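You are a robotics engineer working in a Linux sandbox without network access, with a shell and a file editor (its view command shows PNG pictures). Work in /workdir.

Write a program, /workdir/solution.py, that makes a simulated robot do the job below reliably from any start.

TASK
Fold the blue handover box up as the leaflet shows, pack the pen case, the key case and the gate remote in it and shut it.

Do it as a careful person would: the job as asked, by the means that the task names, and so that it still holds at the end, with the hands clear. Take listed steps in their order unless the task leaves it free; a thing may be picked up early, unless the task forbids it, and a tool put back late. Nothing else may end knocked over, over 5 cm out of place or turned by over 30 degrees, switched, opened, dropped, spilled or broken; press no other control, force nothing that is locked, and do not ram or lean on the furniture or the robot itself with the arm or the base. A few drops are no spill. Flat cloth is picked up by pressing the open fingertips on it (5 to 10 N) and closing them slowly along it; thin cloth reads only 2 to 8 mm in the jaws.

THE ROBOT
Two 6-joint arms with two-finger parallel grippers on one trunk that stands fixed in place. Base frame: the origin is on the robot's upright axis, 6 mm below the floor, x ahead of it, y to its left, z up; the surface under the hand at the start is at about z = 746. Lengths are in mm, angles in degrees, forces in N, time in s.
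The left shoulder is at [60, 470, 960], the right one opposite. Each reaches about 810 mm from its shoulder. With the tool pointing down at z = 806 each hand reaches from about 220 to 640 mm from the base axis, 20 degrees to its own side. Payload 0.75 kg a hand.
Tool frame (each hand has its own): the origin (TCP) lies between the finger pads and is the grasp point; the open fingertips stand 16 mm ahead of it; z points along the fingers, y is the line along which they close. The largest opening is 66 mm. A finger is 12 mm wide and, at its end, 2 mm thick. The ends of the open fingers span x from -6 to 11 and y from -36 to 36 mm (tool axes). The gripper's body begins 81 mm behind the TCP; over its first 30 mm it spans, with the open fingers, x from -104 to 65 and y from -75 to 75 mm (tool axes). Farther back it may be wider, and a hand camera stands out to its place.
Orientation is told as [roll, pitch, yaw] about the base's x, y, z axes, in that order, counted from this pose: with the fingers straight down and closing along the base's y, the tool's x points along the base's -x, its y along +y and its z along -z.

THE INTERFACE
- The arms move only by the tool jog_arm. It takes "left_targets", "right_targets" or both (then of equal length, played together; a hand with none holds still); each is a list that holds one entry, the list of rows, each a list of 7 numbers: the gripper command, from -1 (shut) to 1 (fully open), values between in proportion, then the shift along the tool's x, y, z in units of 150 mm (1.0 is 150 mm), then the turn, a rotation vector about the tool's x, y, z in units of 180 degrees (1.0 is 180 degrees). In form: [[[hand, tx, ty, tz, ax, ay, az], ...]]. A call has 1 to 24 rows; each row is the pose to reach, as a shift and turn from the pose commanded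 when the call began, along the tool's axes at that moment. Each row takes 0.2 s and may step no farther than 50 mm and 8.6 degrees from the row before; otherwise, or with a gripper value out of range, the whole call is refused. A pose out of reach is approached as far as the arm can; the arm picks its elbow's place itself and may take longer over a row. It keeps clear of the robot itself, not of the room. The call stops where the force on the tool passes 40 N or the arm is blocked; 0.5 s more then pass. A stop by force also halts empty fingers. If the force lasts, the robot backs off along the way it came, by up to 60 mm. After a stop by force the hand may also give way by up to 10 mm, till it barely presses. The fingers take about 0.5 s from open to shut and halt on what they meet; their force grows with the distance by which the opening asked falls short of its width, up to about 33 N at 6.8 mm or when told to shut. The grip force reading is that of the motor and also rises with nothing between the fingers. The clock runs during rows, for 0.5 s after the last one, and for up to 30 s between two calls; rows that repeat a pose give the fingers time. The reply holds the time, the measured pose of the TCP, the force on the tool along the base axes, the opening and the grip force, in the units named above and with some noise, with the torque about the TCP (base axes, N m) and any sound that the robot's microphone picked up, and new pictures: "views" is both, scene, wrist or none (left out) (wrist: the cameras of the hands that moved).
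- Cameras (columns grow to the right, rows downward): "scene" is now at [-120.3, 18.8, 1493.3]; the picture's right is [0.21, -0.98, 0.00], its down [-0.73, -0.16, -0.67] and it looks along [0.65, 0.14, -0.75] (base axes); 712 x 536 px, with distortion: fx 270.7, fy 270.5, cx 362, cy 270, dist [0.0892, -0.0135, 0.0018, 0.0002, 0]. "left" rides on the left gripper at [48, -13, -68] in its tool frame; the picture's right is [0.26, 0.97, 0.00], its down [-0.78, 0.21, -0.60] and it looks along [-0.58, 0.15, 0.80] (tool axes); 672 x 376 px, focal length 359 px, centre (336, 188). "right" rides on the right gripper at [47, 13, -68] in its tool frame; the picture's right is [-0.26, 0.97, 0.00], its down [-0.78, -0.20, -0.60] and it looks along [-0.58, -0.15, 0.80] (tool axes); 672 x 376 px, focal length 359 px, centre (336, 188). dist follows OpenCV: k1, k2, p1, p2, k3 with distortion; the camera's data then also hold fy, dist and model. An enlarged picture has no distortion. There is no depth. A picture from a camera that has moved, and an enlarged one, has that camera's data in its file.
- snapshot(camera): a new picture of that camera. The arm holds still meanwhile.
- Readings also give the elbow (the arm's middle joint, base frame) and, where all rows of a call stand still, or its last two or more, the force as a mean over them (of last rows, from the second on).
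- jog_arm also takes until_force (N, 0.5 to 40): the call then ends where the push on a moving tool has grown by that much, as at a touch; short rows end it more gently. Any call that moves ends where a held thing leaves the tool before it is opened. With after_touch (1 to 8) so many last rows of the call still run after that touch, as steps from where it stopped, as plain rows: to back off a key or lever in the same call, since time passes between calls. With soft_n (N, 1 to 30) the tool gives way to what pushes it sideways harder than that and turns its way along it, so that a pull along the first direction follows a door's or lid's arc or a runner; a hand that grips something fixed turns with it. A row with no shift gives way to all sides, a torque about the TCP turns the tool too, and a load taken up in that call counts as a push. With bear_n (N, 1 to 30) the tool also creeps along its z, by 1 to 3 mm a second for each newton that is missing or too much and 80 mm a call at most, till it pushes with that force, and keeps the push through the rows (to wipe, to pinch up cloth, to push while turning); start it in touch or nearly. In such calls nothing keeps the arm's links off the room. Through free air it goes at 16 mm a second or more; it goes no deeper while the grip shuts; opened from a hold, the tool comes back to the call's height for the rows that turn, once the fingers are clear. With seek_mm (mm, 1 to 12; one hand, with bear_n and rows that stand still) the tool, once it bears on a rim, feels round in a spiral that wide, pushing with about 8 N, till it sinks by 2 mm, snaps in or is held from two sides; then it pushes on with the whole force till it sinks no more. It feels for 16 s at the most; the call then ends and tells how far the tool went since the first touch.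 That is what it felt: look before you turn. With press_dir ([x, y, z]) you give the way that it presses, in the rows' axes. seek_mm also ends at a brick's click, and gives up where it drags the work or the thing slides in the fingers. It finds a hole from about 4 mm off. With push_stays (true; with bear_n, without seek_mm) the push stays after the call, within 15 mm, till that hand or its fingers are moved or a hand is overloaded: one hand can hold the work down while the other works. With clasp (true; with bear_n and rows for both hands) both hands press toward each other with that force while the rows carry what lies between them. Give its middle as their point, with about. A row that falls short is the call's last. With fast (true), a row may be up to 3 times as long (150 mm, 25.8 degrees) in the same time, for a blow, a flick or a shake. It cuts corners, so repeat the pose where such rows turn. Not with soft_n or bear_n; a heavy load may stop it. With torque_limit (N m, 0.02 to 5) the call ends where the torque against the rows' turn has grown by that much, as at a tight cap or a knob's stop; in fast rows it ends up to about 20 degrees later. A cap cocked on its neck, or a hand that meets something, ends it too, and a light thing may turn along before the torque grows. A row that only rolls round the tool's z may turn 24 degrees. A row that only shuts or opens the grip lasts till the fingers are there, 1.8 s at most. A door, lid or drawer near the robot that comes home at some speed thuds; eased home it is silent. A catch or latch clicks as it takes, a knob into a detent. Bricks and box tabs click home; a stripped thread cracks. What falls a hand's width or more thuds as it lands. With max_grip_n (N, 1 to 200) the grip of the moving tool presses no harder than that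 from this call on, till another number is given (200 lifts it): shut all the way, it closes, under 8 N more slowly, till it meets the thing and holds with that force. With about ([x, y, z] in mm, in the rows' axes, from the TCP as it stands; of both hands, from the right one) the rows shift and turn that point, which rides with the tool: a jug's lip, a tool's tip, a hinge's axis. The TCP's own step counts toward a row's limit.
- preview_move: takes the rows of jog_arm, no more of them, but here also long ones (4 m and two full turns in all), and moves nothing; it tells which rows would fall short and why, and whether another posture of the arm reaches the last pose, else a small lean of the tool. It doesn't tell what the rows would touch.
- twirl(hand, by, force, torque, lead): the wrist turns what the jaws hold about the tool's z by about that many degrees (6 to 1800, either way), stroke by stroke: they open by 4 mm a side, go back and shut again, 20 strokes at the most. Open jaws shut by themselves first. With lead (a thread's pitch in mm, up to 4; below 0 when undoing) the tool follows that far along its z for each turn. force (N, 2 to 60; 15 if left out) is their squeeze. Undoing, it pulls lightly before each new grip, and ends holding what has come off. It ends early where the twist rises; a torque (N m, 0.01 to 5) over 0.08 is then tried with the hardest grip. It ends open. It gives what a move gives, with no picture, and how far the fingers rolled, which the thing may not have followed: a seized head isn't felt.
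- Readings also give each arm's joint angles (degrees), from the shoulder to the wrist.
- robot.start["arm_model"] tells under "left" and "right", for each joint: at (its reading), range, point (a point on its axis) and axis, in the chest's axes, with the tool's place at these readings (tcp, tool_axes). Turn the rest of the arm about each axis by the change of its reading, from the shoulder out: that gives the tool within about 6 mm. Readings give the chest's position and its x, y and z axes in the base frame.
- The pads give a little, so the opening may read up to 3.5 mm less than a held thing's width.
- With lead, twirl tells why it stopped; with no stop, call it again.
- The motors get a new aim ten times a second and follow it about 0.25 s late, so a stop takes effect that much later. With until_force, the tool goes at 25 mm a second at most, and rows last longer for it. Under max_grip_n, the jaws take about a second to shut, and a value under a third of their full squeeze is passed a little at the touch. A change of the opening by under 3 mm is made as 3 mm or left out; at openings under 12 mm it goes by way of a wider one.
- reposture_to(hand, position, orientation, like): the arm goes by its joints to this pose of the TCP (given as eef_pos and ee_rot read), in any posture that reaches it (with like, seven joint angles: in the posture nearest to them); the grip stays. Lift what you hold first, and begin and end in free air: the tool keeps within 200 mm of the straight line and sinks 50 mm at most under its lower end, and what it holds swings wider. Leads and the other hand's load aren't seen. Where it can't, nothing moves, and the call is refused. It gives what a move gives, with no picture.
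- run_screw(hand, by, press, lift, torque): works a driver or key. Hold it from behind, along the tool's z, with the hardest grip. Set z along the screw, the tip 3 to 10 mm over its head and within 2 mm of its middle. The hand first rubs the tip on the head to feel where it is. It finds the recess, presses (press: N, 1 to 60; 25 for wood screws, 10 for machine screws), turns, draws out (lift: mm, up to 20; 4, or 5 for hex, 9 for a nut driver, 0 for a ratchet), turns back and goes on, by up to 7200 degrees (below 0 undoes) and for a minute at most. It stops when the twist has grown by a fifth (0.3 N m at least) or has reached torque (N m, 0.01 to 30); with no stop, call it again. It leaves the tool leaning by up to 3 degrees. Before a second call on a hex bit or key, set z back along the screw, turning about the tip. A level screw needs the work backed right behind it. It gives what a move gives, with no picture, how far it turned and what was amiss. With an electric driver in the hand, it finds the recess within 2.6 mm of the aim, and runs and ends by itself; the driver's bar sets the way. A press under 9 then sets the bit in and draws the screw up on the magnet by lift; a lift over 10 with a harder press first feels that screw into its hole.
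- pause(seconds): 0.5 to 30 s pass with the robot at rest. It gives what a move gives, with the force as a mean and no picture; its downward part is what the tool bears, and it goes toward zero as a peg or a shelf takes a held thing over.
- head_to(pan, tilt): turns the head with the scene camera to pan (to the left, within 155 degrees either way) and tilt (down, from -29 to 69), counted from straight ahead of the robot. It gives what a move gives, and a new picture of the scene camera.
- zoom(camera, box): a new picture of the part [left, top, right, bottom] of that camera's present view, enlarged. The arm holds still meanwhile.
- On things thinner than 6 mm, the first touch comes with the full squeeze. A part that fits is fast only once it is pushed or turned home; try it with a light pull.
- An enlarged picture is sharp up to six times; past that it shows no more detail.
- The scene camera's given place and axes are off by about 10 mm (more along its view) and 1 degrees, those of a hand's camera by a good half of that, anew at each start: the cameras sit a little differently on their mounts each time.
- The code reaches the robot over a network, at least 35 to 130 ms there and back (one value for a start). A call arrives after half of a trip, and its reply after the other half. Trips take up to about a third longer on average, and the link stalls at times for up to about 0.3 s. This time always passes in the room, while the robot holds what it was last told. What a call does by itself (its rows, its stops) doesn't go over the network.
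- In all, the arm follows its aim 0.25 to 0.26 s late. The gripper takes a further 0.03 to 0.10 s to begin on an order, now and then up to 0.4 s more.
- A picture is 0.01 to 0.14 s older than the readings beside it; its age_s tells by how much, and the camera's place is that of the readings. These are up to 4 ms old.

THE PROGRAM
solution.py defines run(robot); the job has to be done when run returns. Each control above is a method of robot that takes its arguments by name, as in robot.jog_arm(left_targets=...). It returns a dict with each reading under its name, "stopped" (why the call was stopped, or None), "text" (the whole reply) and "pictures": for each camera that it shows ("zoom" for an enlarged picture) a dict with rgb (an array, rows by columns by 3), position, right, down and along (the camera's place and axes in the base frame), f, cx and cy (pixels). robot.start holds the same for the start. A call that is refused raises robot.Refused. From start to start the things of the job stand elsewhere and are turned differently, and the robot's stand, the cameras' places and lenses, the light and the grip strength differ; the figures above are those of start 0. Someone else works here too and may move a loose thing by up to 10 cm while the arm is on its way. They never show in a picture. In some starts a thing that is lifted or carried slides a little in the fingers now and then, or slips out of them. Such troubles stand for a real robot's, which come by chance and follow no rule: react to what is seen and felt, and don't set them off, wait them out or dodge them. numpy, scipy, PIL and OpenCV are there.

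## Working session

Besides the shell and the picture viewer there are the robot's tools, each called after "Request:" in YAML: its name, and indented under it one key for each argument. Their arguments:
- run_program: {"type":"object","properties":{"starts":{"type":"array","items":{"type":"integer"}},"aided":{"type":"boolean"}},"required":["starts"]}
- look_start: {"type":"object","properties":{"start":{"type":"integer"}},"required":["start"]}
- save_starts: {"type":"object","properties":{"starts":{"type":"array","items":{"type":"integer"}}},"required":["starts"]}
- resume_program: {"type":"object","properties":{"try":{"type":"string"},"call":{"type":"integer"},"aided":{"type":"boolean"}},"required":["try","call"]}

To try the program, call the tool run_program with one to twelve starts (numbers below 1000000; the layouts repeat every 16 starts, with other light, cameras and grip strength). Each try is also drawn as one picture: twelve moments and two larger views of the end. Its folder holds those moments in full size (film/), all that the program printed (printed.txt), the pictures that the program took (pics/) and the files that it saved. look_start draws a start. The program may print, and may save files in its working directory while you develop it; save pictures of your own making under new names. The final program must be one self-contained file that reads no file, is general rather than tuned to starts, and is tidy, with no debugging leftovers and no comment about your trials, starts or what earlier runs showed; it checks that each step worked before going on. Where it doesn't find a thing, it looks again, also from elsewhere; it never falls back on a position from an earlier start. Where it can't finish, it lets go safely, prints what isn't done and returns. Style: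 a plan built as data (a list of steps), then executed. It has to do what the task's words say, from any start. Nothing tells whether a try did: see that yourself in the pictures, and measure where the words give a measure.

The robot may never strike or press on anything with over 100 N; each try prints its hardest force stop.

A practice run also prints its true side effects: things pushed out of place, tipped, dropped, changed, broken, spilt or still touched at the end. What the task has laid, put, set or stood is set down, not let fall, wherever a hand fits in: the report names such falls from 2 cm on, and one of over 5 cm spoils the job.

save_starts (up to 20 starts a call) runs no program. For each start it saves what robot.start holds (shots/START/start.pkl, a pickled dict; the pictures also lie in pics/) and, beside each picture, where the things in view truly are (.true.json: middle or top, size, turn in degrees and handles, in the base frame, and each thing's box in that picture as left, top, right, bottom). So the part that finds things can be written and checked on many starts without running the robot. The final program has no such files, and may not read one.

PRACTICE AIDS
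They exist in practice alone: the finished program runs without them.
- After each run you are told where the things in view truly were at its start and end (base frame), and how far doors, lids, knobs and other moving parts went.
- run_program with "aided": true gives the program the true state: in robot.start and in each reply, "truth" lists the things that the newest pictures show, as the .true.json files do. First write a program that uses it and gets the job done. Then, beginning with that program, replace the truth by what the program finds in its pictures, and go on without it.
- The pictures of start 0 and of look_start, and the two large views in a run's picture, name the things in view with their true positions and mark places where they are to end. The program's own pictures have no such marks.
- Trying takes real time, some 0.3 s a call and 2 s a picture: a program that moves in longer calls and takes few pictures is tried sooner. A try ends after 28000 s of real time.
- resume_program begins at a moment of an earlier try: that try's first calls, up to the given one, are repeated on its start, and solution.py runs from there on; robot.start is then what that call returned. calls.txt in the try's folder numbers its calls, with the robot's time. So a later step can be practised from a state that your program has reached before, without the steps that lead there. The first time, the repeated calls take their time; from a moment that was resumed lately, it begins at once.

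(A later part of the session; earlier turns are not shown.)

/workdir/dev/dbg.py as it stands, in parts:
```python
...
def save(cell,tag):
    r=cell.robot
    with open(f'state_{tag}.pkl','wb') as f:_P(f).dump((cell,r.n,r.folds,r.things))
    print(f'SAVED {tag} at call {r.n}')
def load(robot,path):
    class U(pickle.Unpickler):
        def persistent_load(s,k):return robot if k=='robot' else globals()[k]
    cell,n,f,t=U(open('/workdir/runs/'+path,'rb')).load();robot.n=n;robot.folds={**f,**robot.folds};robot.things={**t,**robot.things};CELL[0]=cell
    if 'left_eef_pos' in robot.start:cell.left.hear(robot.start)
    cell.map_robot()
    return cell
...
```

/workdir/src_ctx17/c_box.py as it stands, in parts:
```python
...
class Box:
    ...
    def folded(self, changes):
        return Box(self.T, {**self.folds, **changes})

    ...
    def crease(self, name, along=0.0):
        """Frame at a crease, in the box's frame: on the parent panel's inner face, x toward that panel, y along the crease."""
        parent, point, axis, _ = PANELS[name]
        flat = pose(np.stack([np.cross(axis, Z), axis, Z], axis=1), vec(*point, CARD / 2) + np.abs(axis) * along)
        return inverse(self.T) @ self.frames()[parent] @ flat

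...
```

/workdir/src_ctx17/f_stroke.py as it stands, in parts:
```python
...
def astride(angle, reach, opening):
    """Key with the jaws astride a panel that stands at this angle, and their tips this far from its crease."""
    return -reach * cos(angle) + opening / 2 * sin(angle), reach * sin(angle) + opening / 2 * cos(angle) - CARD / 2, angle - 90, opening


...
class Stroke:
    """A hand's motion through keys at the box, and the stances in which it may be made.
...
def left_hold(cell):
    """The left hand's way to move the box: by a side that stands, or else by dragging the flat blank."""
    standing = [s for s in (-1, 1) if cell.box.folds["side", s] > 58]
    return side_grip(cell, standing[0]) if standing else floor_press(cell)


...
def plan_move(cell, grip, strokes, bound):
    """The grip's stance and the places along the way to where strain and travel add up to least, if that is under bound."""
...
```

Request:
run_program:
  starts: [207,208,209,210,211,212,213,214,215,216,217,223]

```text
start 207: the program ran to its end; ended at 1661 s after 731 calls; force stops 0; side effects: none; picture: runs/112_start207/film.png
truly, at the start (base frame, mm): blue handover box middle [354.0, 232.0, 742.0], turned -18.0 degrees; pen case middle [461.0, -88.0, 756.0], turned -63.0 degrees; blue handover box inside top [355.0, 233.0, 744.0], turned -18.0 degrees; key case middle [335.0, -120.0, 756.0], turned -60.0 degrees; gate remote middle [412.0, -133.0, 755.0], turned -72.0 degrees; handover goods tray middle [403.0, -115.0, 746.0], turned -65.0 degrees; blue handover box front wall middle [322.0, 132.0, 742.0], turned to -0.0 degrees (shut 90.0, open 0.0); blue handover box back wall middle [386.0, 331.0, 742.0], turned to -0.0 degrees (shut 90.0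, open 0.0); blue handover box inner wall middle [305.0, 77.0, 742.0], turned to -0.0 degrees (shut 90.0, open 0.0); blue handover box right side middle [468.0, 195.0, 742.0], turned to 0.0 degrees (shut 90.0, open 0.0); blue handover box left side middle [240.0, 268.0, 742.0], turned to 0.0 degrees (shut 90.0, open 0.0); blue handover box wall top middle [314.0, 104.0, 742.0], turned to -0.0 degrees (shut 90.0, open 0.0); blue handover box right front ear middle [436.0, 95.0, 742.0], turned to -0.0 degrees (shut 90.0, open 0.0); blue handover box right back ear middle [500.0, 294.0, 742.0], turned to 0.0 degrees (shut 90.0, open 0.0); blue handover box left front ear middle [208.0, 168.0, 742.0], turned to -0.0 degrees (shut 90.0, open 0.0); blue handover box left back ear middle [272.0, 367.0, 742.0], turned to 0.0 degrees (shut 90.0, open 0.0)
truly, at the end (base frame, mm): blue handover box middle [386.0, 95.0, 742.0], turned 12.0 degrees; gate remote middle [430.0, 80.0, 753.0], turned 13.0 degrees
truly, parts that move: blue handover box front wall turns from 90 (shut) to 0 (open) degrees: -0 at the start, -0 to 90.4 on the way, 89.5 at the end; blue handover box back wall turns from 90 (shut) to 0 (open) degrees: -0 at the start, -0.4 to 90.5 on the way, 87.7 at the end; blue handover box inner wall turns from 90 (shut) to 0 (open) degrees: -0 at the start, -0 to 106 on the way, 84.4 at the end; blue handover box right side turns from 90 (shut) to 0 (open) degrees: 0 at the start, 0 to 144.4 on the way, 89.8 at the end; blue handover box left side turns from 90 (shut) to 0 (open) degrees: 0 at the start, 0 to 145.4 on the way, 89.8 at the end; blue handover box wall top turns from 90 (shut) to 0 (open) degrees: -0 at the start, -0 to 97.4 on the way, 94.7 at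 the end; blue handover box right front ear turns from 90 (shut) to 0 (open) degrees: -0 at the start, -18.6 to 142.7 on the way, 89.6 at the end; blue handover box right back ear turns from 90 (shut) to 0 (open) degrees: 0 at the start, -18.9 to 149.2 on the way, 89.5 at the end
The box is folded, packed and shut.

start 208: the program did not end by itself; ended at 237 s after 111 calls; force stops 0; side effects: none; picture: runs/112_start208/film.png
truly, at the start (base frame, mm): blue handover box middle [463.0, 194.0, 748.0], turned -6.0 degrees; pen case middle [538.0, -149.0, 761.0], turned -81.0 degrees; blue handover box inside top [464.0, 196.0, 749.0], turned -6.0 degrees; key case middle [408.0, -139.0, 761.0], turned -78.0 degrees; gate remote middle [477.0, -176.0, 760.0], turned -90.0 degrees; blue handover box left front ear middle [333.0, 103.0, 748.0], turned to -0.0 degrees (shut 90.0, open 0.0); blue handover box left side middle [344.0, 207.0, 748.0], turned to 0.0 degrees (shut 90.0, open 0.0); blue handover box front wall middle [452.0, 90.0, 748.0], turned to -0.0 degrees (shut 90.0, open 0.0); blue handover box wall top middle [449.0, 61.0, 748.0], turned to -0.0 degrees (shut 90.0, open 0.0); blue handover box inner wall middle [446.0, 33.0, 748.0], turned to -0.0 degrees (shut 90.0, open 0.0); handover goods tray middle [475.0, -156.0, 751.0], turned -83.0 degrees; blue handover box left back ear middle [356.0, 311.0, 748.0], turned to 0.0 degrees (shut 90.0, open 0.0); blue handover box back wall middle [475.0, 298.0, 748.0], turned to -0.0 degrees (shut 90.0, open 0.0); blue handover box right front ear middle [571.0, 77.0, 748.0], turned to -0.0 degrees (shut 90.0, open 0.0); blue handover box right side middle [582.0, 181.0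, 748.0], turned to 0.0 degrees (shut 90.0, open 0.0); blue handover box left lid wing middle [377.0, 412.0, 748.0], turned to 0.0 degrees (shut 90.0, open 0.0)
truly, at the end (base frame, mm): blue handover box middle [473.0, 206.0, 748.0], turned -7.0 degrees; pen case middle [538.0, -149.0, 761.0], turned -81.0 degrees; blue handover box inside top [473.0, 208.0, 749.0], turned -7.0 degrees; key case middle [408.0, -139.0, 761.0], turned -78.0 degrees; gate remote middle [477.0, -176.0, 760.0], turned -90.0 degrees; blue handover box left side middle [369.0, 218.0, 771.0], turned to 66.2 degrees (shut 90.0, open 0.0); blue handover box left front ear middle [357.0, 114.0, 771.0], turned to 0.0 degrees (shut 90.0, open 0.0); blue handover box left back ear middle [381.0, 322.0, 771.0], turned to 0.0 degrees (shut 90.0, open 0.0); blue handover box front wall middle [461.0, 102.0, 748.0], turned to 0.1 degrees (shut 90.0, open 0.0); blue handover box back wall middle [485.0, 310.0, 748.0], turned to -0.0 degrees (shut 90.0, open 0.0); blue handover box wall top middle [458.0, 73.0, 748.0], turned to -0.0 degrees (shut 90.0, open 0.0); blue handover box inner wall middle [454.0, 45.0, 748.0], turned to -0.0 degrees (shut 90.0, open 0.0); blue handover box left lid wing middle [388.0, 425.0, 748.0], turned to 0.0 degrees (shut 90.0, open 0.0); blue handover box right side middle [592.0, 193.0, 748.0], turned to 0.1 degrees (shut 90.0, open 0.0); blue handover box lid middle [496.0, 409.0, 748.0], turned to 0.0 degrees (shut 90.0, open 0.0); blue handover box right front ear middle [580.0, 88.0, 748.0], turned to 0.2 degrees (shut 90.0, open 0.0)
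truly, parts that move: blue handover box left front ear turns from 90 (shut) to 0 (open) degrees: -0 at the start, -0 to -0 on the way, 0 at the end; blue handover box left side turns from 90 (shut) to 0 (open) degrees: 0 at the start, 0 to 115 on the way, 66.2 at the end; blue handover box front wall turns from 90 (shut) to 0 (open) degrees: -0 at the start, -0 to 0.1 on the way, 0.1 at the end; blue handover box wall top turns from 90 (shut) to 0 (open) degrees: -0 at the start, -0 to -0 on the way, -0 at the end; blue handover box inner wall turns from 90 (shut) to 0 (open) degrees: -0 at the start, -0 to -0 on the way, -0 at the end; blue handover box left back ear turns from 90 (shut) to 0 (open) degrees: 0 at the start, 0 to 0 on the way, 0 at the end; blue handover box back wall turns from 90 (shut) to 0 (open) degrees: -0 at the start, -0 to -0 on the way, -0 at the end; blue handover box right front ear turns from 90 (shut) to 0 (open) degrees: -0 at the start, -0 to 0.2 on the way, 0.2 at the end

start 209: the program ran to its end; ended at 1717 s after 743 calls; force stops 0; side effects: none; picture: runs/112_start209/film.png
truly, at the start (base frame, mm): blue handover box middle [382.0, 140.0, 738.0], turned 18.0 degrees; pen case middle [518.0, -194.0, 751.0], turned -85.0 degrees; blue handover box inside top [382.0, 142.0, 739.0], turned 18.0 degrees; key case middle [389.0, -175.0, 751.0], turned -82.0 degrees; gate remote middle [455.0, -217.0, 750.0], turned -94.0 degrees; blue handover box left side middle [268.0, 104.0, 738.0], turned to 0.0 degrees (shut 90.0, open 0.0); blue handover box front wall middle [414.0, 40.0, 738.0], turned to -0.0 degrees (shut 90.0, open 0.0); blue handover box left front ear middle [300.0, 4.0, 738.0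], turned to -0.0 degrees (shut 90.0, open 0.0); blue handover box wall top middle [423.0, 13.0, 738.0], turned to -0.0 degrees (shut 90.0, open 0.0); handover goods tray middle [454.0, -197.0, 741.0], turned -87.0 degrees; blue handover box inner wall middle [431.0, -15.0, 738.0], turned to -0.0 degrees (shut 90.0, open 0.0); blue handover box back wall middle [350.0, 240.0, 738.0], turned to -0.0 degrees (shut 90.0, open 0.0); blue handover box left back ear middle [237.0, 203.0, 738.0], turned to 0.0 degrees (shut 90.0, open 0.0); blue handover box right side middle [496.0, 176.0, 738.0], turned to 0.0 degrees (shut 90.0, open 0.0); blue handover box right front ear middle [528.0, 76.0, 738.0], turned to -0.0 degrees (shut 90.0, open 0.0); blue handover box right back ear middle [465.0, 275.0, 738.0], turned to 0.0 degrees (shut 90.0, open 0.0)
truly, at the end (base frame, mm): blue handover box middle [444.0, 47.0, 738.0], turned 18.0 degrees; pen case middle [440.0, 75.0, 749.0], turned -163.0 degrees; blue handover box inside top [444.0, 48.0, 739.0], turned 18.0 degrees; key case middle [416.0, 12.0, 749.0], turned -163.0 degrees
truly, parts that move: blue handover box left side turns from 90 (shut) to 0 (open) degrees: 0 at the start, 0 to 144 on the way, 89.7 at the end; blue handover box front wall turns from 90 (shut) to 0 (open) degrees: -0 at the start, -0 to 90.4 on the way, 89.4 at the end; blue handover box left front ear turns from 90 (shut) to 0 (open) degrees: -0 at the start, -17.5 to 145 on the way, 89.6 at the end; blue handover box wall top turns from 90 (shut) to 0 (open) degrees: -0 at the start, -0 to 95.2 on the way, 92 at the end; blue handover box inner wall turns from 90 (shut) to 0 (open) degrees: -0 at the start, -0 to 107.7 on the way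, 87.2 at the end; blue handover box back wall turns from 90 (shut) to 0 (open) degrees: -0 at the start, -1 to 90.5 on the way, 87.7 at the end; blue handover box left back ear turns from 90 (shut) to 0 (open) degrees: 0 at the start, -17.7 to 145.6 on the way, 89.5 at the end; blue handover box right side turns from 90 (shut) to 0 (open) degrees: 0 at the start, 0 to 145.7 on the way, 90 at the end
The box is folded, packed and shut.

start 210: the program ran to its end; ended at 1619 s after 705 calls; force stops 0; side effects: none; picture: runs/112_start210/film.png
truly, at the start (base frame, mm): blue handover box middle [410.0, 181.0, 748.0], turned 14.0 degrees; pen case middle [421.0, -165.0, 762.0], turned -94.0 degrees; blue handover box inside top [409.0, 182.0, 750.0], turned 14.0 degrees; key case middle [296.0, -127.0, 762.0], turned -91.0 degrees; gate remote middle [355.0, -178.0, 761.0], turned -103.0 degrees; handover goods tray middle [357.0, -159.0, 752.0], turned -96.0 degrees; blue handover box left front ear middle [318.0, 51.0, 748.0], turned to -0.0 degrees (shut 90.0, open 0.0); blue handover box left side middle [293.0, 153.0, 748.0], turned to 0.0 degrees (shut 90.0, open 0.0); blue handover box front wall middle [434.0, 79.0, 748.0], turned to -0.0 degrees (shut 90.0, open 0.0); blue handover box wall top middle [441.0, 51.0, 748.0], turned to -0.0 degrees (shut 90.0, open 0.0); blue handover box inner wall middle [448.0, 23.0, 748.0], turned to -0.0 degrees (shut 90.0, open 0.0); blue handover box left back ear middle [269.0, 254.0, 748.0], turned to 0.0 degrees (shut 90.0, open 0.0); blue handover box back wall middle [385.0, 283.0, 748.0], turned to -0.0 degrees (shut 90.0, open 0.0); blue handover box right front ear middle [551.0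, 107.0, 748.0], turned to -0.0 degrees (shut 90.0, open 0.0); blue handover box right side middle [526.0, 209.0, 748.0], turned to 0.0 degrees (shut 90.0, open 0.0); blue handover box left lid wing middle [255.0, 357.0, 748.0], turned to 0.0 degrees (shut 90.0, open 0.0)
truly, at the end (base frame, mm): blue handover box middle [428.0, 66.0, 748.0], turned 20.0 degrees; blue handover box inside top [427.0, 68.0, 750.0], turned 20.0 degrees; key case middle [400.0, 29.0, 760.0], turned -160.0 degrees
truly, parts that move: blue handover box left front ear turns from 90 (shut) to 0 (open) degrees: -0 at the start, -17.9 to 134.9 on the way, 89.6 at the end; blue handover box left side turns from 90 (shut) to 0 (open) degrees: 0 at the start, 0 to 144.2 on the way, 89.7 at the end; blue handover box front wall turns from 90 (shut) to 0 (open) degrees: -0 at the start, -0.2 to 90.3 on the way, 89.5 at the end; blue handover box wall top turns from 90 (shut) to 0 (open) degrees: -0 at the start, -0 to 96.6 on the way, 93.3 at the end; blue handover box inner wall turns from 90 (shut) to 0 (open) degrees: -0 at the start, -0 to 106.1 on the way, 85.9 at the end; blue handover box left back ear turns from 90 (shut) to 0 (open) degrees: 0 at the start, -18.2 to 146 on the way, 89.5 at the end; blue handover box back wall turns from 90 (shut) to 0 (open) degrees: -0 at the start, -0.5 to 90.5 on the way, 87.7 at the end; blue handover box right front ear turns from 90 (shut) to 0 (open) degrees: -0 at the start, -18.6 to 140.2 on the way, 89.6 at the end
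The box is folded, packed and shut.

start 211: the program ran to its end; ended at 1883 s after 845 calls; force stops 1, the hardest at 40 N; side effects: none; picture: runs/112_start211/film.png
truly, at the start (base frame, mm): blue handover box middle [413.0, 125.0, 738.0], turned 26.0 degrees; pen case middle [497.0, -225.0, 751.0], turned -88.0 degrees; blue handover box inside top [412.0, 127.0, 739.0], turned 26.0 degrees; key case middle [369.0, -201.0, 751.0], turned -85.0 degrees; gate remote middle [433.0, -246.0, 750.0], turned -97.0 degrees; handover goods tray middle [433.0, -226.0, 741.0], turned -90.0 degrees; blue handover box left side middle [305.0, 72.0, 738.0], turned to 0.0 degrees (shut 90.0, open 0.0); blue handover box left back ear middle [259.0, 165.0, 738.0], turned to 0.0 degrees (shut 90.0, open 0.0); blue handover box back wall middle [366.0, 219.0, 738.0], turned to -0.0 degrees (shut 90.0, open 0.0); blue handover box left front ear middle [352.0, -22.0, 738.0], turned to -0.0 degrees (shut 90.0, open 0.0); blue handover box front wall middle [459.0, 31.0, 738.0], turned to -0.0 degrees (shut 90.0, open 0.0); blue handover box wall top middle [472.0, 5.0, 738.0], turned to -0.0 degrees (shut 90.0, open 0.0); blue handover box left lid wing middle [223.0, 262.0, 738.0], turned to 0.0 degrees (shut 90.0, open 0.0); blue handover box inner wall middle [485.0, -20.0, 738.0], turned to -0.0 degrees (shut 90.0, open 0.0); blue handover box lid middle [322.0, 308.0, 738.0], turned to -0.0 degrees (shut 90.0, open 0.0); blue handover box right side middle [520.0, 178.0, 738.0], turned to -0.0 degrees (shut 90.0, open 0.0)
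truly, at the end (base frame, mm): blue handover box middle [424.0, 33.0, 738.0], turned 22.0 degrees; blue handover box inside top [424.0, 35.0, 739.0], turned 22.0 degrees; key case middle [401.0, -1.0, 749.0], turned -159.0 degrees
truly, parts that move: blue handover box left side turns from 90 (shut) to 0 (open) degrees: 0 at the start, 0 to 146 on the way, 89.7 at the end; blue handover box left back ear turns from 90 (shut) to 0 (open) degrees: 0 at the start, -23 to 145.3 on the way, 89.5 at the end; blue handover box back wall turns from 90 (shut) to 0 (open) degrees: -0 at the start, -0.7 to 90.5 on the way, 87.7 at the end; blue handover box left front ear turns from 90 (shut) to 0 (open) degrees: -0 at the start, -22.7 to 131 on the way, 89.6 at the end; blue handover box front wall turns from 90 (shut) to 0 (open) degrees: -0 at the start, -0.1 to 92.5 on the way, 89.4 at the end; blue handover box wall top turns from 90 (shut) to 0 (open) degrees: -0 at the start, -0 to 95.3 on the way, 90.5 at the end; blue handover box left lid wing turns from 90 (shut) to 0 (open) degrees: 0 at the start, -1.9 to 150.6 on the way, 89.1 at the end; blue handover box inner wall turns from 90 (shut) to 0 (open) degrees: -0 at the start, -0 to 107.4 on the way, 88.7 at the end
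While trying to raise the first side: the left arm was stopped
While trying to roll the inner wall over into its slots: the right hand missed the card
The box is folded, packed and shut.

start 212: the program ran to its end; ended at 1921 s after 870 calls; force stops 0; side effects: none; picture: runs/112_start212/film.png
truly, at the start (base frame, mm): blue handover box middle [433.0, 88.0, 745.0], turned -2.0 degrees; pen case middle [443.0, -246.0, 758.0], turned -86.0 degrees; blue handover box inside top [433.0, 89.0, 746.0], turned -2.0 degrees; key case middle [314.0, -226.0, 758.0], turned -83.0 degrees; gate remote middle [380.0, -268.0, 757.0], turned -95.0 degrees; handover goods tray middle [379.0, -248.0, 748.0], turned -88.0 degrees; blue handover box left side middle [313.0, 91.0, 745.0], turned to 0.0 degrees (shut 90.0, open 0.0); blue handover box left front ear middle [310.0, -14.0, 745.0], turned to -0.0 degrees (shut 90.0, open 0.0); blue handover box left back ear middle [316.0, 195.0, 745.0], turned to 0.0 degrees (shut 90.0, open 0.0); blue handover box inner wall middle [428.0, -74.0, 745.0], turned to -0.0 degrees (shut 90.0, open 0.0); blue handover box front wall middle [430.0, -17.0, 745.0], turned to -0.0 degrees (shut 90.0, open 0.0); blue handover box wall top middle [429.0, -46.0, 745.0], turned to -0.0 degrees (shut 90.0, open 0.0); blue handover box back wall middle [436.0, 192.0, 745.0], turned to -0.0 degrees (shut 90.0, open 0.0); blue handover box left lid wing middle [330.0, 298.0, 745.0], turned to 0.0 degrees (shut 90.0, open 0.0); blue handover box lid middle [439.0, 292.0, 745.0], turned to 0.0 degrees (shut 90.0, open 0.0); blue handover box right side middle [552.0, 84.0, 745.0], turned to 0.0 degrees (shut 90.0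, open 0.0)
truly, at the end (base frame, mm): blue handover box middle [406.0, 61.0, 745.0], turned 18.0 degrees; pen case middle [399.0, 88.0, 756.0], turned -161.0 degrees; blue handover box inside top [405.0, 63.0, 746.0], turned 18.0 degrees; gate remote middle [455.0, 52.0, 755.0], turned 18.0 degrees; handover goods tray middle [379.0, -248.0, 748.0], turned -88.0 degrees
truly, parts that move: blue handover box left side turns from 90 (shut) to 0 (open) degrees: 0 at the start, 0 to 144.6 on the way, 89.7 at the end; blue handover box left front ear turns from 90 (shut) to 0 (open) degrees: -0 at the start, -18.9 to 136.2 on the way, 89.6 at the end; blue handover box left back ear turns from 90 (shut) to 0 (open) degrees: 0 at the start, -19.2 to 144 on the way, 89.5 at the end; blue handover box inner wall turns from 90 (shut) to 0 (open) degrees: -0 at the start, -0 to 106.2 on the way, 88.3 at the end; blue handover box front wall turns from 90 (shut) to 0 (open) degrees: -0 at the start, -0.1 to 91.8 on the way, 89.4 at the end; blue handover box wall top turns from 90 (shut) to 0 (open) degrees: -0 at the start, -0 to 98.7 on the way, 90.9 at the end; blue handover box back wall turns from 90 (shut) to 0 (open) degrees: -0 at the start, -3.5 to 90.5 on the way, 87.7 at the end; blue handover box left lid wing turns from 90 (shut) to 0 (open) degrees: 0 at the start, -1.7 to 163 on the way, 96.3 at the end
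While trying to roll the inner wall over into its slots: the right hand missed the card
While trying to pack the gate remote: the gate remote is not in the hand
The box is folded, packed and shut.

start 213: the program ran to its end; ended at 1708 s after 763 calls; force stops 0; side effects: none; picture: runs/112_start213/film.png
truly, at the start (base frame, mm): blue handover box middle [397.0, 265.0, 739.0], turned 8.0 degrees; pen case middle [407.0, -95.0, 752.0], turned -84.0 degrees; blue handover box inside top [396.0, 266.0, 740.0], turned 8.0 degrees; key case middle [278.0, -79.0, 752.0], turned -81.0 degrees; gate remote middle [345.0, -119.0, 751.0], turned -93.0 degrees; handover goods tray middle [343.0, -99.0, 742.0], turned -86.0 degrees; blue handover box left front ear middle [293.0, 144.0, 739.0], turned to -0.0 degrees (shut 90.0, open 0.0); blue handover box inner wall middle [419.0, 104.0, 739.0], turned to -0.0 degrees (shut 90.0, open 0.0); blue handover box wall top middle [415.0, 132.0, 739.0], turned to -0.0 degrees (shut 90.0, open 0.0); blue handover box back wall middle [382.0, 368.0, 739.0], turned to -0.0 degrees (shut 90.0, open 0.0); blue handover box right back ear middle [500.0, 384.0, 739.0], turned to 0.0 degrees (shut 90.0, open 0.0); blue handover box front wall middle [411.0, 161.0, 739.0], turned to -0.0 degrees (shut 90.0, open 0.0); blue handover box right side middle [515.0, 281.0, 739.0], turned to 0.0 degrees (shut 90.0, open 0.0); blue handover box lid middle [368.0, 467.0, 739.0], turned to 0.0 degrees (shut 90.0, open 0.0); blue handover box right lid wing middle [476.0, 485.0, 739.0], turned to 0.0 degrees (shut 90.0, open 0.0); blue handover box left back ear middle [264.0, 351.0, 739.0], turned to 0.0 degrees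 (shut 90.0, open 0.0)
truly, at the end (base frame, mm): blue handover box middle [384.0, 163.0, 739.0], turned 17.0 degrees; gate remote middle [433.0, 149.0, 749.0], turned -161.0 degrees; blue handover box back wall middle [360.0, 239.0, 764.0], turned to 87.6 degrees (shut 90.0, open 0.0); blue handover box left back ear middle [299.0, 216.0, 764.0], turned to 89.5 degrees (shut 90.0, open 0.0)
truly, parts that move: blue handover box left front ear turns from 90 (shut) to 0 (open) degrees: -0 at the start, -16.4 to 136 on the way, 89.6 at the end; blue handover box inner wall turns from 90 (shut) to 0 (open) degrees: -0 at the start, -0 to 99.7 on the way, 88.8 at the end; blue handover box wall top turns from 90 (shut) to 0 (open) degrees: -0 at the start, -0 to 97.1 on the way, 90.4 at the end; blue handover box back wall turns from 90 (shut) to 0 (open) degrees: -0 at the start, -0.5 to 90.5 on the way, 87.6 at the end; blue handover box right back ear turns from 90 (shut) to 0 (open) degrees: 0 at the start, -20.1 to 141.2 on the way, 89.5 at the end; blue handover box front wall turns from 90 (shut) to 0 (open) degrees: -0 at the start, -0 to 90.4 on the way, 89.4 at the end; blue handover box right side turns from 90 (shut) to 0 (open) degrees: 0 at the start, 0 to 144.9 on the way, 89.7 at the end; blue handover box lid turns from 90 (shut) to 0 (open) degrees: 0 at the start, -3.6 to 94.9 on the way, 94.1 at the end
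The box is folded, packed and shut.

start 214: the program ran to its end; ended at 1831 s after 824 calls; force stops 0; side effects: none; picture: runs/112_start214/film.png
truly, at the start (base frame, mm): blue handover box middle [400.0, 77.0, 751.0], turned 18.0 degrees; pen case middle [425.0, -229.0, 764.0], turned -84.0 degrees; blue handover box inside top [399.0, 78.0, 752.0], turned 18.0 degrees; key case middle [295.0, -212.0, 764.0], turned -81.0 degrees; gate remote middle [362.0, -253.0, 763.0], turned -93.0 degrees; handover goods tray middle [361.0, -233.0, 754.0], turned -86.0 degrees; blue handover box left side middle [286.0, 41.0, 751.0], turned to 0.0 degrees (shut 90.0, open 0.0); blue handover box left back ear middle [254.0, 140.0, 751.0], turned to 0.0 degrees (shut 90.0, open 0.0); blue handover box back wall middle [368.0, 177.0, 751.0], turned to -0.0 degrees (shut 90.0, open 0.0); blue handover box left front ear middle [318.0, -59.0, 751.0], turned to -0.0 degrees (shut 90.0, open 0.0); blue handover box left lid wing middle [233.0, 242.0, 751.0], turned to 0.0 degrees (shut 90.0, open 0.0); blue handover box front wall middle [432.0, -23.0, 751.0], turned to -0.0 degrees (shut 90.0, open 0.0); blue handover box lid middle [338.0, 272.0, 751.0], turned to 0.0 degrees (shut 90.0, open 0.0); blue handover box wall top middle [440.0, -51.0, 751.0], turned to -0.0 degrees (shut 90.0, open 0.0); blue handover box inner wall middle [449.0, -78.0, 751.0], turned to -0.0 degrees (shut 90.0, open 0.0); blue handover box right side middle [514.0, 113.0, 751.0], turned to 0.0 degrees (shut 90.0, open 0.0)
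truly, at the end (base frame, mm): blue handover box middle [446.0, 43.0, 751.0], turned 14.0 degrees; blue handover box inside top [445.0, 45.0, 752.0], turned 14.0 degrees; gate remote middle [494.0, 29.0, 761.0], turned -166.0 degrees; handover goods tray middle [361.0, -233.0, 754.0], turned -86.0 degrees
truly, parts that move: blue handover box left side turns from 90 (shut) to 0 (open) degrees: 0 at the start, 0 to 143.7 on the way, 89.7 at the end; blue handover box left back ear turns from 90 (shut) to 0 (open) degrees: 0 at the start, -16.9 to 147.9 on the way, 89.5 at the end; blue handover box back wall turns from 90 (shut) to 0 (open) degrees: -0 at the start, -3.9 to 90.5 on the way, 87.7 at the end; blue handover box left front ear turns from 90 (shut) to 0 (open) degrees: -0 at the start, -16.6 to 134.8 on the way, 89.6 at the end; blue handover box left lid wing turns from 90 (shut) to 0 (open) degrees: 0 at the start, -1.6 to 160.9 on the way, 95.3 at the end; blue handover box front wall turns from 90 (shut) to 0 (open) degrees: -0 at the start, -0.1 to 90.3 on the way, 89.4 at the end; blue handover box lid turns from 90 (shut) to 0 (open) degrees: 0 at the start, -3.4 to 94.9 on the way, 94.9 at the end; blue handover box wall top turns from 90 (shut) to 0 (open) degrees: -0 at the start, -0 to 97.2 on the way, 90.8 at the end
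While trying to crease the first side well: the box was moved
The box is folded, packed and shut.

start 215: the program ran to its end; ended at 1850 s after 847 calls; force stops 0; side effects: none; picture: runs/112_start215/film.png
truly, at the start (base frame, mm): blue handover box middle [399.0, 16.0, 751.0], turned 0.0 degrees; pen case middle [455.0, -321.0, 764.0], turned -85.0 degrees; blue handover box inside top [399.0, 17.0, 752.0], turned 0.0 degrees; key case middle [326.0, -301.0, 764.0], turned -82.0 degrees; gate remote middle [392.0, -343.0, 763.0], turned -94.0 degrees; blue handover box left side middle [279.0, 15.0, 751.0], turned to 0.0 degrees (shut 90.0, open 0.0); blue handover box front wall middle [400.0, -89.0, 751.0], turned to -0.0 degrees (shut 90.0, open 0.0); blue handover box left front ear middle [280.0, -90.0, 751.0], turned to -0.0 degrees (shut 90.0, open 0.0); blue handover box back wall middle [398.0, 120.0, 751.0], turned to -0.0 degrees (shut 90.0, open 0.0); blue handover box wall top middle [400.0, -118.0, 751.0], turned to -0.0 degrees (shut 90.0, open 0.0); blue handover box left back ear middle [278.0, 119.0, 751.0], turned to 0.0 degrees (shut 90.0, open 0.0); blue handover box inner wall middle [400.0, -147.0, 751.0], turned to -0.0 degrees (shut 90.0, open 0.0); blue handover box right side middle [518.0, 17.0, 751.0], turned to 0.0 degrees (shut 90.0, open 0.0); blue handover box right front ear middle [519.0, -88.0, 751.0], turned to -0.0 degrees (shut 90.0, open 0.0); blue handover box right back ear middle [517.0, 121.0, 751.0], turned to 0.0 degrees (shut 90.0, open 0.0); blue handover box lid middle [397.0, 220.0, 751.0], turned to 0.0 degrees (shut 90.0, open 0.0)
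truly, at the end (base frame, mm): blue handover box middle [407.0, 48.0, 751.0], turned 23.0 degrees; blue handover box inside top [406.0, 49.0, 752.0], turned 23.0 degrees; gate remote middle [453.0, 41.0, 761.0], turned 23.0 degrees; handover goods tray middle [391.0, -323.0, 754.0], turned -87.0 degrees
truly, parts that move: blue handover box left side turns from 90 (shut) to 0 (open) degrees: 0 at the start, 0 to 144.4 on the way, 89.7 at the end; blue handover box front wall turns from 90 (shut) to 0 (open) degrees: -0 at the start, -0.1 to 90 on the way, 89.5 at the end; blue handover box left front ear turns from 90 (shut) to 0 (open) degrees: -0 at the start, -18.4 to 134.3 on the way, 89.6 at the end; blue handover box back wall turns from 90 (shut) to 0 (open) degrees: -0 at the start, -0.9 to 90.5 on the way, 87.7 at the end; blue handover box wall top turns from 90 (shut) to 0 (open) degrees: -0 at the start, -0 to 96.6 on the way, 93.7 at the end; blue handover box left back ear turns from 90 (shut) to 0 (open) degrees: 0 at the start, -18.7 to 147.4 on the way, 89.5 at the end; blue handover box inner wall turns from 90 (shut) to 0 (open) degrees: -0 at the start, -0 to 106.9 on the way, 85.4 at the end; blue handover box right side turns from 90 (shut) to 0 (open) degrees: 0 at the start, 0 to 143.9 on the way, 89.7 at the end
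The box is folded, packed and shut.

start 216: the program ran to its end; ended at 1684 s after 766 calls; force stops 0; side effects: none; picture: runs/112_start216/film.png
truly, at the start (base frame, mm): blue handover box middle [443.0, 265.0, 744.0], turned -169.0 degrees; pen case middle [592.0, -143.0, 758.0], turned -79.0 degrees; blue handover box inside top [443.0, 263.0, 746.0], turned -169.0 degrees; key case middle [461.0, -139.0, 758.0], turned -76.0 degrees; gate remote middle [532.0, -173.0, 757.0], turned -88.0 degrees; blue handover box front wall middle [423.0, 367.0, 744.0], turned to -0.0 degrees (shut 90.0, open 0.0); blue handover box right side middle [325.0, 242.0, 744.0], turned to 0.0 degrees (shut 90.0, open 0.0); blue handover box back wall middle [463.0, 162.0, 744.0], turned to -0.0 degrees (shut 90.0, open 0.0); blue handover box wall top middle [418.0, 396.0, 744.0], turned to -0.0 degrees (shut 90.0, open 0.0); blue handover box left side middle [560.0, 287.0, 744.0], turned to 0.0 degrees (shut 90.0, open 0.0); blue handover box right front ear middle [306.0, 345.0, 744.0], turned to -0.0 degrees (shut 90.0, open 0.0); blue handover box inner wall middle [412.0, 424.0, 744.0], turned to -0.0 degrees (shut 90.0, open 0.0); blue handover box right back ear middle [345.0, 140.0, 744.0], turned to 0.0 degrees (shut 90.0, open 0.0); blue handover box left front ear middle [540.0, 390.0, 744.0], turned to -0.0 degrees (shut 90.0, open 0.0); blue handover box left back ear middle [580.0, 185.0, 744.0], turned to 0.0 degrees (shut 90.0, open 0.0); blue handover box lid middle [481.0, 64.0, 744.0], turned to 0.0 degrees (shut 90.0, open 0.0)
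truly, at the end (base frame, mm): blue handover box middle [423.0, 43.0, 744.0], turned 20.0 degrees; blue handover box inside top [422.0, 45.0, 746.0], turned 20.0 degrees; key case middle [395.0, 5.0, 756.0], turned -160.0 degrees; gate remote middle [471.0, 35.0, 755.0], turned -159.0 degrees
truly, parts that move: blue handover box front wall turns from 90 (shut) to 0 (open) degrees: -0 at the start, -0.1 to 90.5 on the way, 89.4 at the end; blue handover box right side turns from 90 (shut) to 0 (open) degrees: 0 at the start, 0 to 144.5 on the way, 89.7 at the end; blue handover box back wall turns from 90 (shut) to 0 (open) degrees: -0 at the start, -0.4 to 90.5 on the way, 87.7 at the end; blue handover box wall top turns from 90 (shut) to 0 (open) degrees: -0 at the start, -0 to 94 on the way, 90.6 at the end; blue handover box left side turns from 90 (shut) to 0 (open) degrees: 0 at the start, 0 to 144.3 on the way, 89.7 at the end; blue handover box right front ear turns from 90 (shut) to 0 (open) degrees: -0 at the start, -19 to 137 on the way, 89.6 at the end; blue handover box inner wall turns from 90 (shut) to 0 (open) degrees: -0 at the start, -0 to 107 on the way, 88.6 at the end; blue handover box right back ear turns from 90 (shut) to 0 (open) degrees: 0 at the start, -19.3 to 142.5 on the way, 89.5 at the end
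The box is folded, packed and shut.

start 217: the program ran to its end; ended at 1705 s after 752 calls; force stops 0; side effects: none; picture: runs/112_start217/film.png
truly, at the start (base frame, mm): blue handover box middle [368.0, 189.0, 737.0], turned 13.0 degrees; pen case middle [431.0, -178.0, 751.0], turned -95.0 degrees; blue handover box inside top [368.0, 190.0, 739.0], turned 13.0 degrees; key case middle [306.0, -138.0, 751.0], turned -92.0 degrees; gate remote middle [365.0, -191.0, 750.0], turned -104.0 degrees; handover goods tray middle [367.0, -171.0, 741.0], turned -97.0 degrees; blue handover box inner wall middle [405.0, 31.0, 737.0], turned to -0.0 degrees (shut 90.0, open 0.0); blue handover box wall top middle [399.0, 59.0, 737.0], turned to -0.0 degrees (shut 90.0, open 0.0); blue handover box front wall middle [392.0, 87.0, 737.0], turned to -0.0 degrees (shut 90.0, open 0.0); blue handover box left front ear middle [276.0, 59.0, 737.0], turned to -0.0 degrees (shut 90.0, open 0.0); blue handover box left side middle [252.0, 161.0, 737.0], turned to 0.0 degrees (shut 90.0, open 0.0); blue handover box left back ear middle [228.0, 262.0, 737.0], turned to 0.0 degrees (shut 90.0, open 0.0); blue handover box back wall middle [344.0, 291.0, 737.0], turned to -0.0 degrees (shut 90.0, open 0.0); blue handover box right front ear middle [509.0, 114.0, 737.0], turned to -0.0 degrees (shut 90.0, open 0.0); blue handover box right side middle [484.0, 216.0, 737.0], turned to 0.0 degrees (shut 90.0, open 0.0); blue handover box right back ear middle [460.0, 318.0, 737.0], turned to 0.0 degrees (shut 90.0, open 0.0)
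truly, at the end (base frame, mm): blue handover box middle [392.0, 47.0, 737.0], turned 22.0 degrees; pen case middle [385.0, 76.0, 749.0], turned -158.0 degrees; blue handover box inside top [391.0, 48.0, 739.0], turned 22.0 degrees; key case middle [367.0, 8.0, 749.0], turned -158.0 degrees; gate remote middle [444.0, 41.0, 748.0], turned -158.0 degrees
truly, parts that move: blue handover box inner wall turns from 90 (shut) to 0 (open) degrees: -0 at the start, -0 to 106.3 on the way, 86.5 at the end; blue handover box wall top turns from 90 (shut) to 0 (open) degrees: -0 at the start, -0 to 96.9 on the way, 92.7 at the end; blue handover box front wall turns from 90 (shut) to 0 (open) degrees: -0 at the start, -0 to 90.4 on the way, 89.5 at the end; blue handover box left front ear turns from 90 (shut) to 0 (open) degrees: -0 at the start, -18.2 to 145.6 on the way, 89.6 at the end; blue handover box left side turns from 90 (shut) to 0 (open) degrees: 0 at the start, 0 to 144.3 on the way, 89.7 at the end; blue handover box left back ear turns from 90 (shut) to 0 (open) degrees: 0 at the start, -18.5 to 143.3 on the way, 89.5 at the end; blue handover box back wall turns from 90 (shut) to 0 (open) degrees: -0 at the start, -0.3 to 90.5 on the way, 87.7 at the end; blue handover box right front ear turns from 90 (shut) to 0 (open) degrees: -0 at the start, -18 to 140.8 on the way, 89.6 at the end
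The box is folded, packed and shut.

start 223: the program ran to its end; ended at 1815 s after 823 calls; force stops 0; side effects: none; picture: runs/112_start223/film.png
truly, at the start (base frame, mm): blue handover box middle [354.0, 232.0, 734.0], turned -18.0 degrees; pen case middle [461.0, -88.0, 747.0], turned -63.0 degrees; blue handover box inside top [355.0, 233.0, 735.0], turned -18.0 degrees; key case middle [335.0, -120.0, 747.0], turned -60.0 degrees; gate remote middle [412.0, -133.0, 746.0], turned -72.0 degrees; handover goods tray middle [403.0, -115.0, 737.0], turned -65.0 degrees; blue handover box inner wall middle [305.0, 77.0, 734.0], turned to -0.0 degrees (shut 90.0, open 0.0); blue handover box front wall middle [322.0, 132.0, 734.0], turned to -0.0 degrees (shut 90.0, open 0.0); blue handover box wall top middle [314.0, 104.0, 734.0], turned to -0.0 degrees (shut 90.0, open 0.0); blue handover box right front ear middle [436.0, 95.0, 734.0], turned to -0.0 degrees (shut 90.0, open 0.0); blue handover box left front ear middle [208.0, 168.0, 734.0], turned to -0.0 degrees (shut 90.0, open 0.0); blue handover box left side middle [240.0, 268.0, 734.0], turned to 0.0 degrees (shut 90.0, open 0.0); blue handover box right side middle [468.0, 195.0, 734.0], turned to 0.0 degrees (shut 90.0, open 0.0); blue handover box back wall middle [386.0, 331.0, 734.0], turned to -0.0 degrees (shut 90.0, open 0.0); blue handover box left back ear middle [272.0, 367.0, 734.0], turned to 0.0 degrees (shut 90.0, open 0.0); blue handover box right back ear middle [500.0, 294.0, 734.0], turned to 0.0 degrees (shut 90.0, open 0.0)
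truly, at the end (base frame, mm): blue handover box middle [369.0, 80.0, 734.0], turned 18.0 degrees; pen case middle [362.0, 110.0, 745.0], turned 17.0 degrees; blue handover box inside top [369.0, 82.0, 735.0], turned 18.0 degrees; key case middle [340.0, 45.0, 745.0], turned -163.0 degrees; gate remote middle [419.0, 70.0, 744.0], turned -164.0 degrees
truly, parts that move: blue handover box inner wall turns from 90 (shut) to 0 (open) degrees: -0 at the start, -0 to 104.1 on the way, 84.3 at the end; blue handover box front wall turns from 90 (shut) to 0 (open) degrees: -0 at the start, -0 to 90.4 on the way, 89.5 at the end; blue handover box wall top turns from 90 (shut) to 0 (open) degrees: -0 at the start, -0 to 100.7 on the way, 94.8 at the end; blue handover box right front ear turns from 90 (shut) to 0 (open) degrees: -0 at the start, -18 to 143 on the way, 89.6 at the end; blue handover box left front ear turns from 90 (shut) to 0 (open) degrees: -0 at the start, -18.3 to 142.8 on the way, 89.6 at the end; blue handover box left side turns from 90 (shut) to 0 (open) degrees: 0 at the start, 0 to 144.3 on the way, 90.2 at the end; blue handover box right side turns from 90 (shut) to 0 (open) degrees: 0 at the start, 0 to 144.1 on the way, 89.8 at the end; blue handover box back wall turns from 90 (shut) to 0 (open) degrees: -0 at the start, -0.3 to 90.5 on the way, 87.7 at the end
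While trying to shut the lid: the box does not look as it should
While trying to shut the lid: the box does not look as it should
While trying to shut the lid: the box does not look as it should
While trying to shut the lid: the box does not look as it should
While trying to shut the lid: the box does not look as it should
While trying to shut the lid: the box does not look as it should
While trying to shut the lid: the box does not look as it should
While trying to shut the lid: the box does not look as it should
Not done: shut the lid
```

```bash
cd /workdir; ls runs/112_start208 runs/112_start208/film; tail -5 runs/112_start208/calls.txt | cut -c1-200; cat runs/112_start208/printed.txt; ls -la --time-style=full-iso runs/112_start208/pics | tail -3; ls -la --time-style=full-iso runs/112_start208/ | head; python3 - <<'E'
from PIL import Image,ImageDraw
import glob
ims=[]
for d in sorted(glob.glob('runs/112_*')):
    f=sorted(glob.glob(d+'/pics/*zoom*.png'))[-1]
    im=Image.open(f).convert('RGB');im.thumbnail((330,260));ImageDraw.Draw(im).text((3,3),d[-3:],fill=(255,255,0));ims.append(im)
W=Image.new('RGB',(4*330,3*260))
for i,im in enumerate(ims):W.paste(im,(i%4*330,i//4*260))
W.save('/tmp/ends.png')
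E
```

```text
runs/112_start208:
calls.txt
film
film.png
pics
printed.txt
solution.py

runs/112_start208/film:
00_0s.png
01_14s.png
02_19s.png
03_45s.png
04_65s.png
05_82s.png
06_104s.png
07_119s.png
08_150s.png
09_183s.png
10_208s.png
11_237s.png
107 232.6 s jog_arm
108 235.2 s jog_arm
109 236.8 s jog_arm
110 237.0 s zoom
111 237.2 s zoom
-rw-r--r-- 1 agent agent 513475 1970-01-01 00:00:00.000000000 +0000 136_zoom.png
-rw-r--r-- 1 agent agent    195 1970-01-01 00:00:00.000000000 +0000 137_zoom.json
-rw-r--r-- 1 agent agent 518564 1970-01-01 00:00:00.000000000 +0000 137_zoom.png
total 1496
drwxr-xr-x   4 agent agent    4096 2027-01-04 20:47:57.440681157 +0000 .
drwxr-xr-x 219 agent agent   12288 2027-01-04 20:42:29.500667325 +0000 ..
-rw-r--r--   1 agent agent    2022 1970-01-01 00:00:00.000000000 +0000 calls.txt
drwxr-xr-x   2 agent agent    4096 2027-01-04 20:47:57.426929558 +0000 film
-rw-r--r--   1 agent agent 1395779 1970-01-01 00:00:00.000000000 +0000 film.png
drwxr-xr-x   2 agent agent    4096 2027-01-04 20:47:37.867309748 +0000 pics
-rw-r--r--   1 agent agent       0 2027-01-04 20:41:11.247655936 +0000 printed.txt
-rw-r--r--   1 agent agent  105271 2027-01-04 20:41:10.952994695 +0000 solution.py
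```

View /tmp/ends.png

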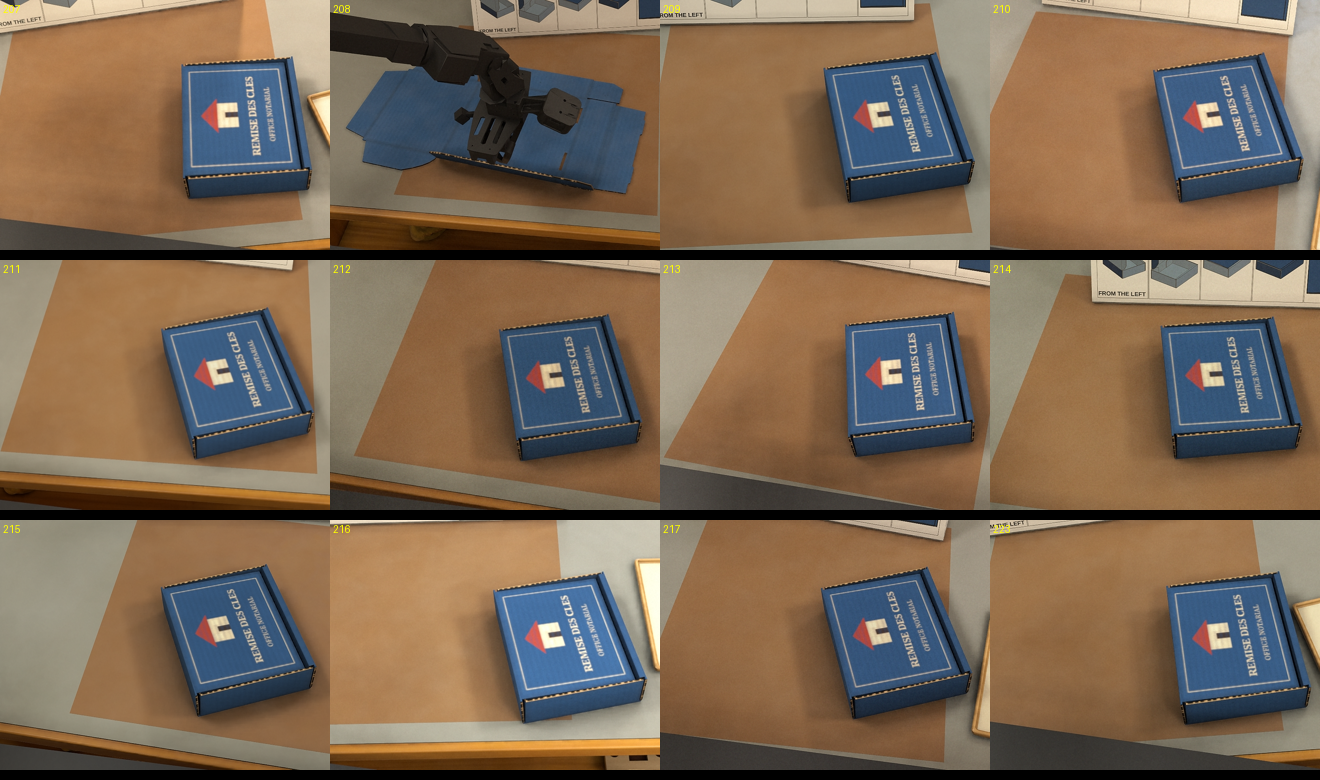

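```bash
cd /workdir && free -g | head -2; nproc; cat /sys/fs/cgroup/memory.max /sys/fs/cgroup/memory.events /sys/fs/cgroup/memory.peak 2>/dev/null; cat > /tmp/t.py <<'E'
import glob,resource,time
exec(''.join(open(f).read() for f in sorted(glob.glob('/workdir/src/*.py')))+open('/workdir/dev/dbg.py').read())
class R: 
    start={};folds={};things={}
cell=load(R(),'109_start111/state_4.pkl')
print('MB',resource.getrusage(0).ru_maxrss/1000)
arm=cell.left
for s in (1,-1):
    name=('side',s);rest=66;cell.box=cell.box.folded({('side',s):66,('side',-s):0})
    keys = [astride(rest, 70, 36), astride(rest, 34, 36)]
    keys += [(*astride(angle, 34, 0), 0.18 * (angle - rest)) for angle in np.linspace(rest, 145, 7)]
    stroke = Stroke(cell, arm, [cell.box.crease(name)], keys)
    if s<0: del cell.obstacles['tray']
    t=time.process_time();w,p=plan_move(cell,left_hold(cell),[stroke],60);print(w,len(p),time.process_time()-t,'MB',resource.getrusage(0).ru_maxrss/1000)
E
python3 /tmp/t.py
```

```text
               total        used        free      shared  buff/cache   available
Mem:               3           0           3           0           0           3
2
MB 110.28
  plan 0.6 [345. 199.] 4 [0.0, 0.0]
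0 4 2.260696825 MB 634.04
None 0 3.0185323699999995 MB 1475.444
```

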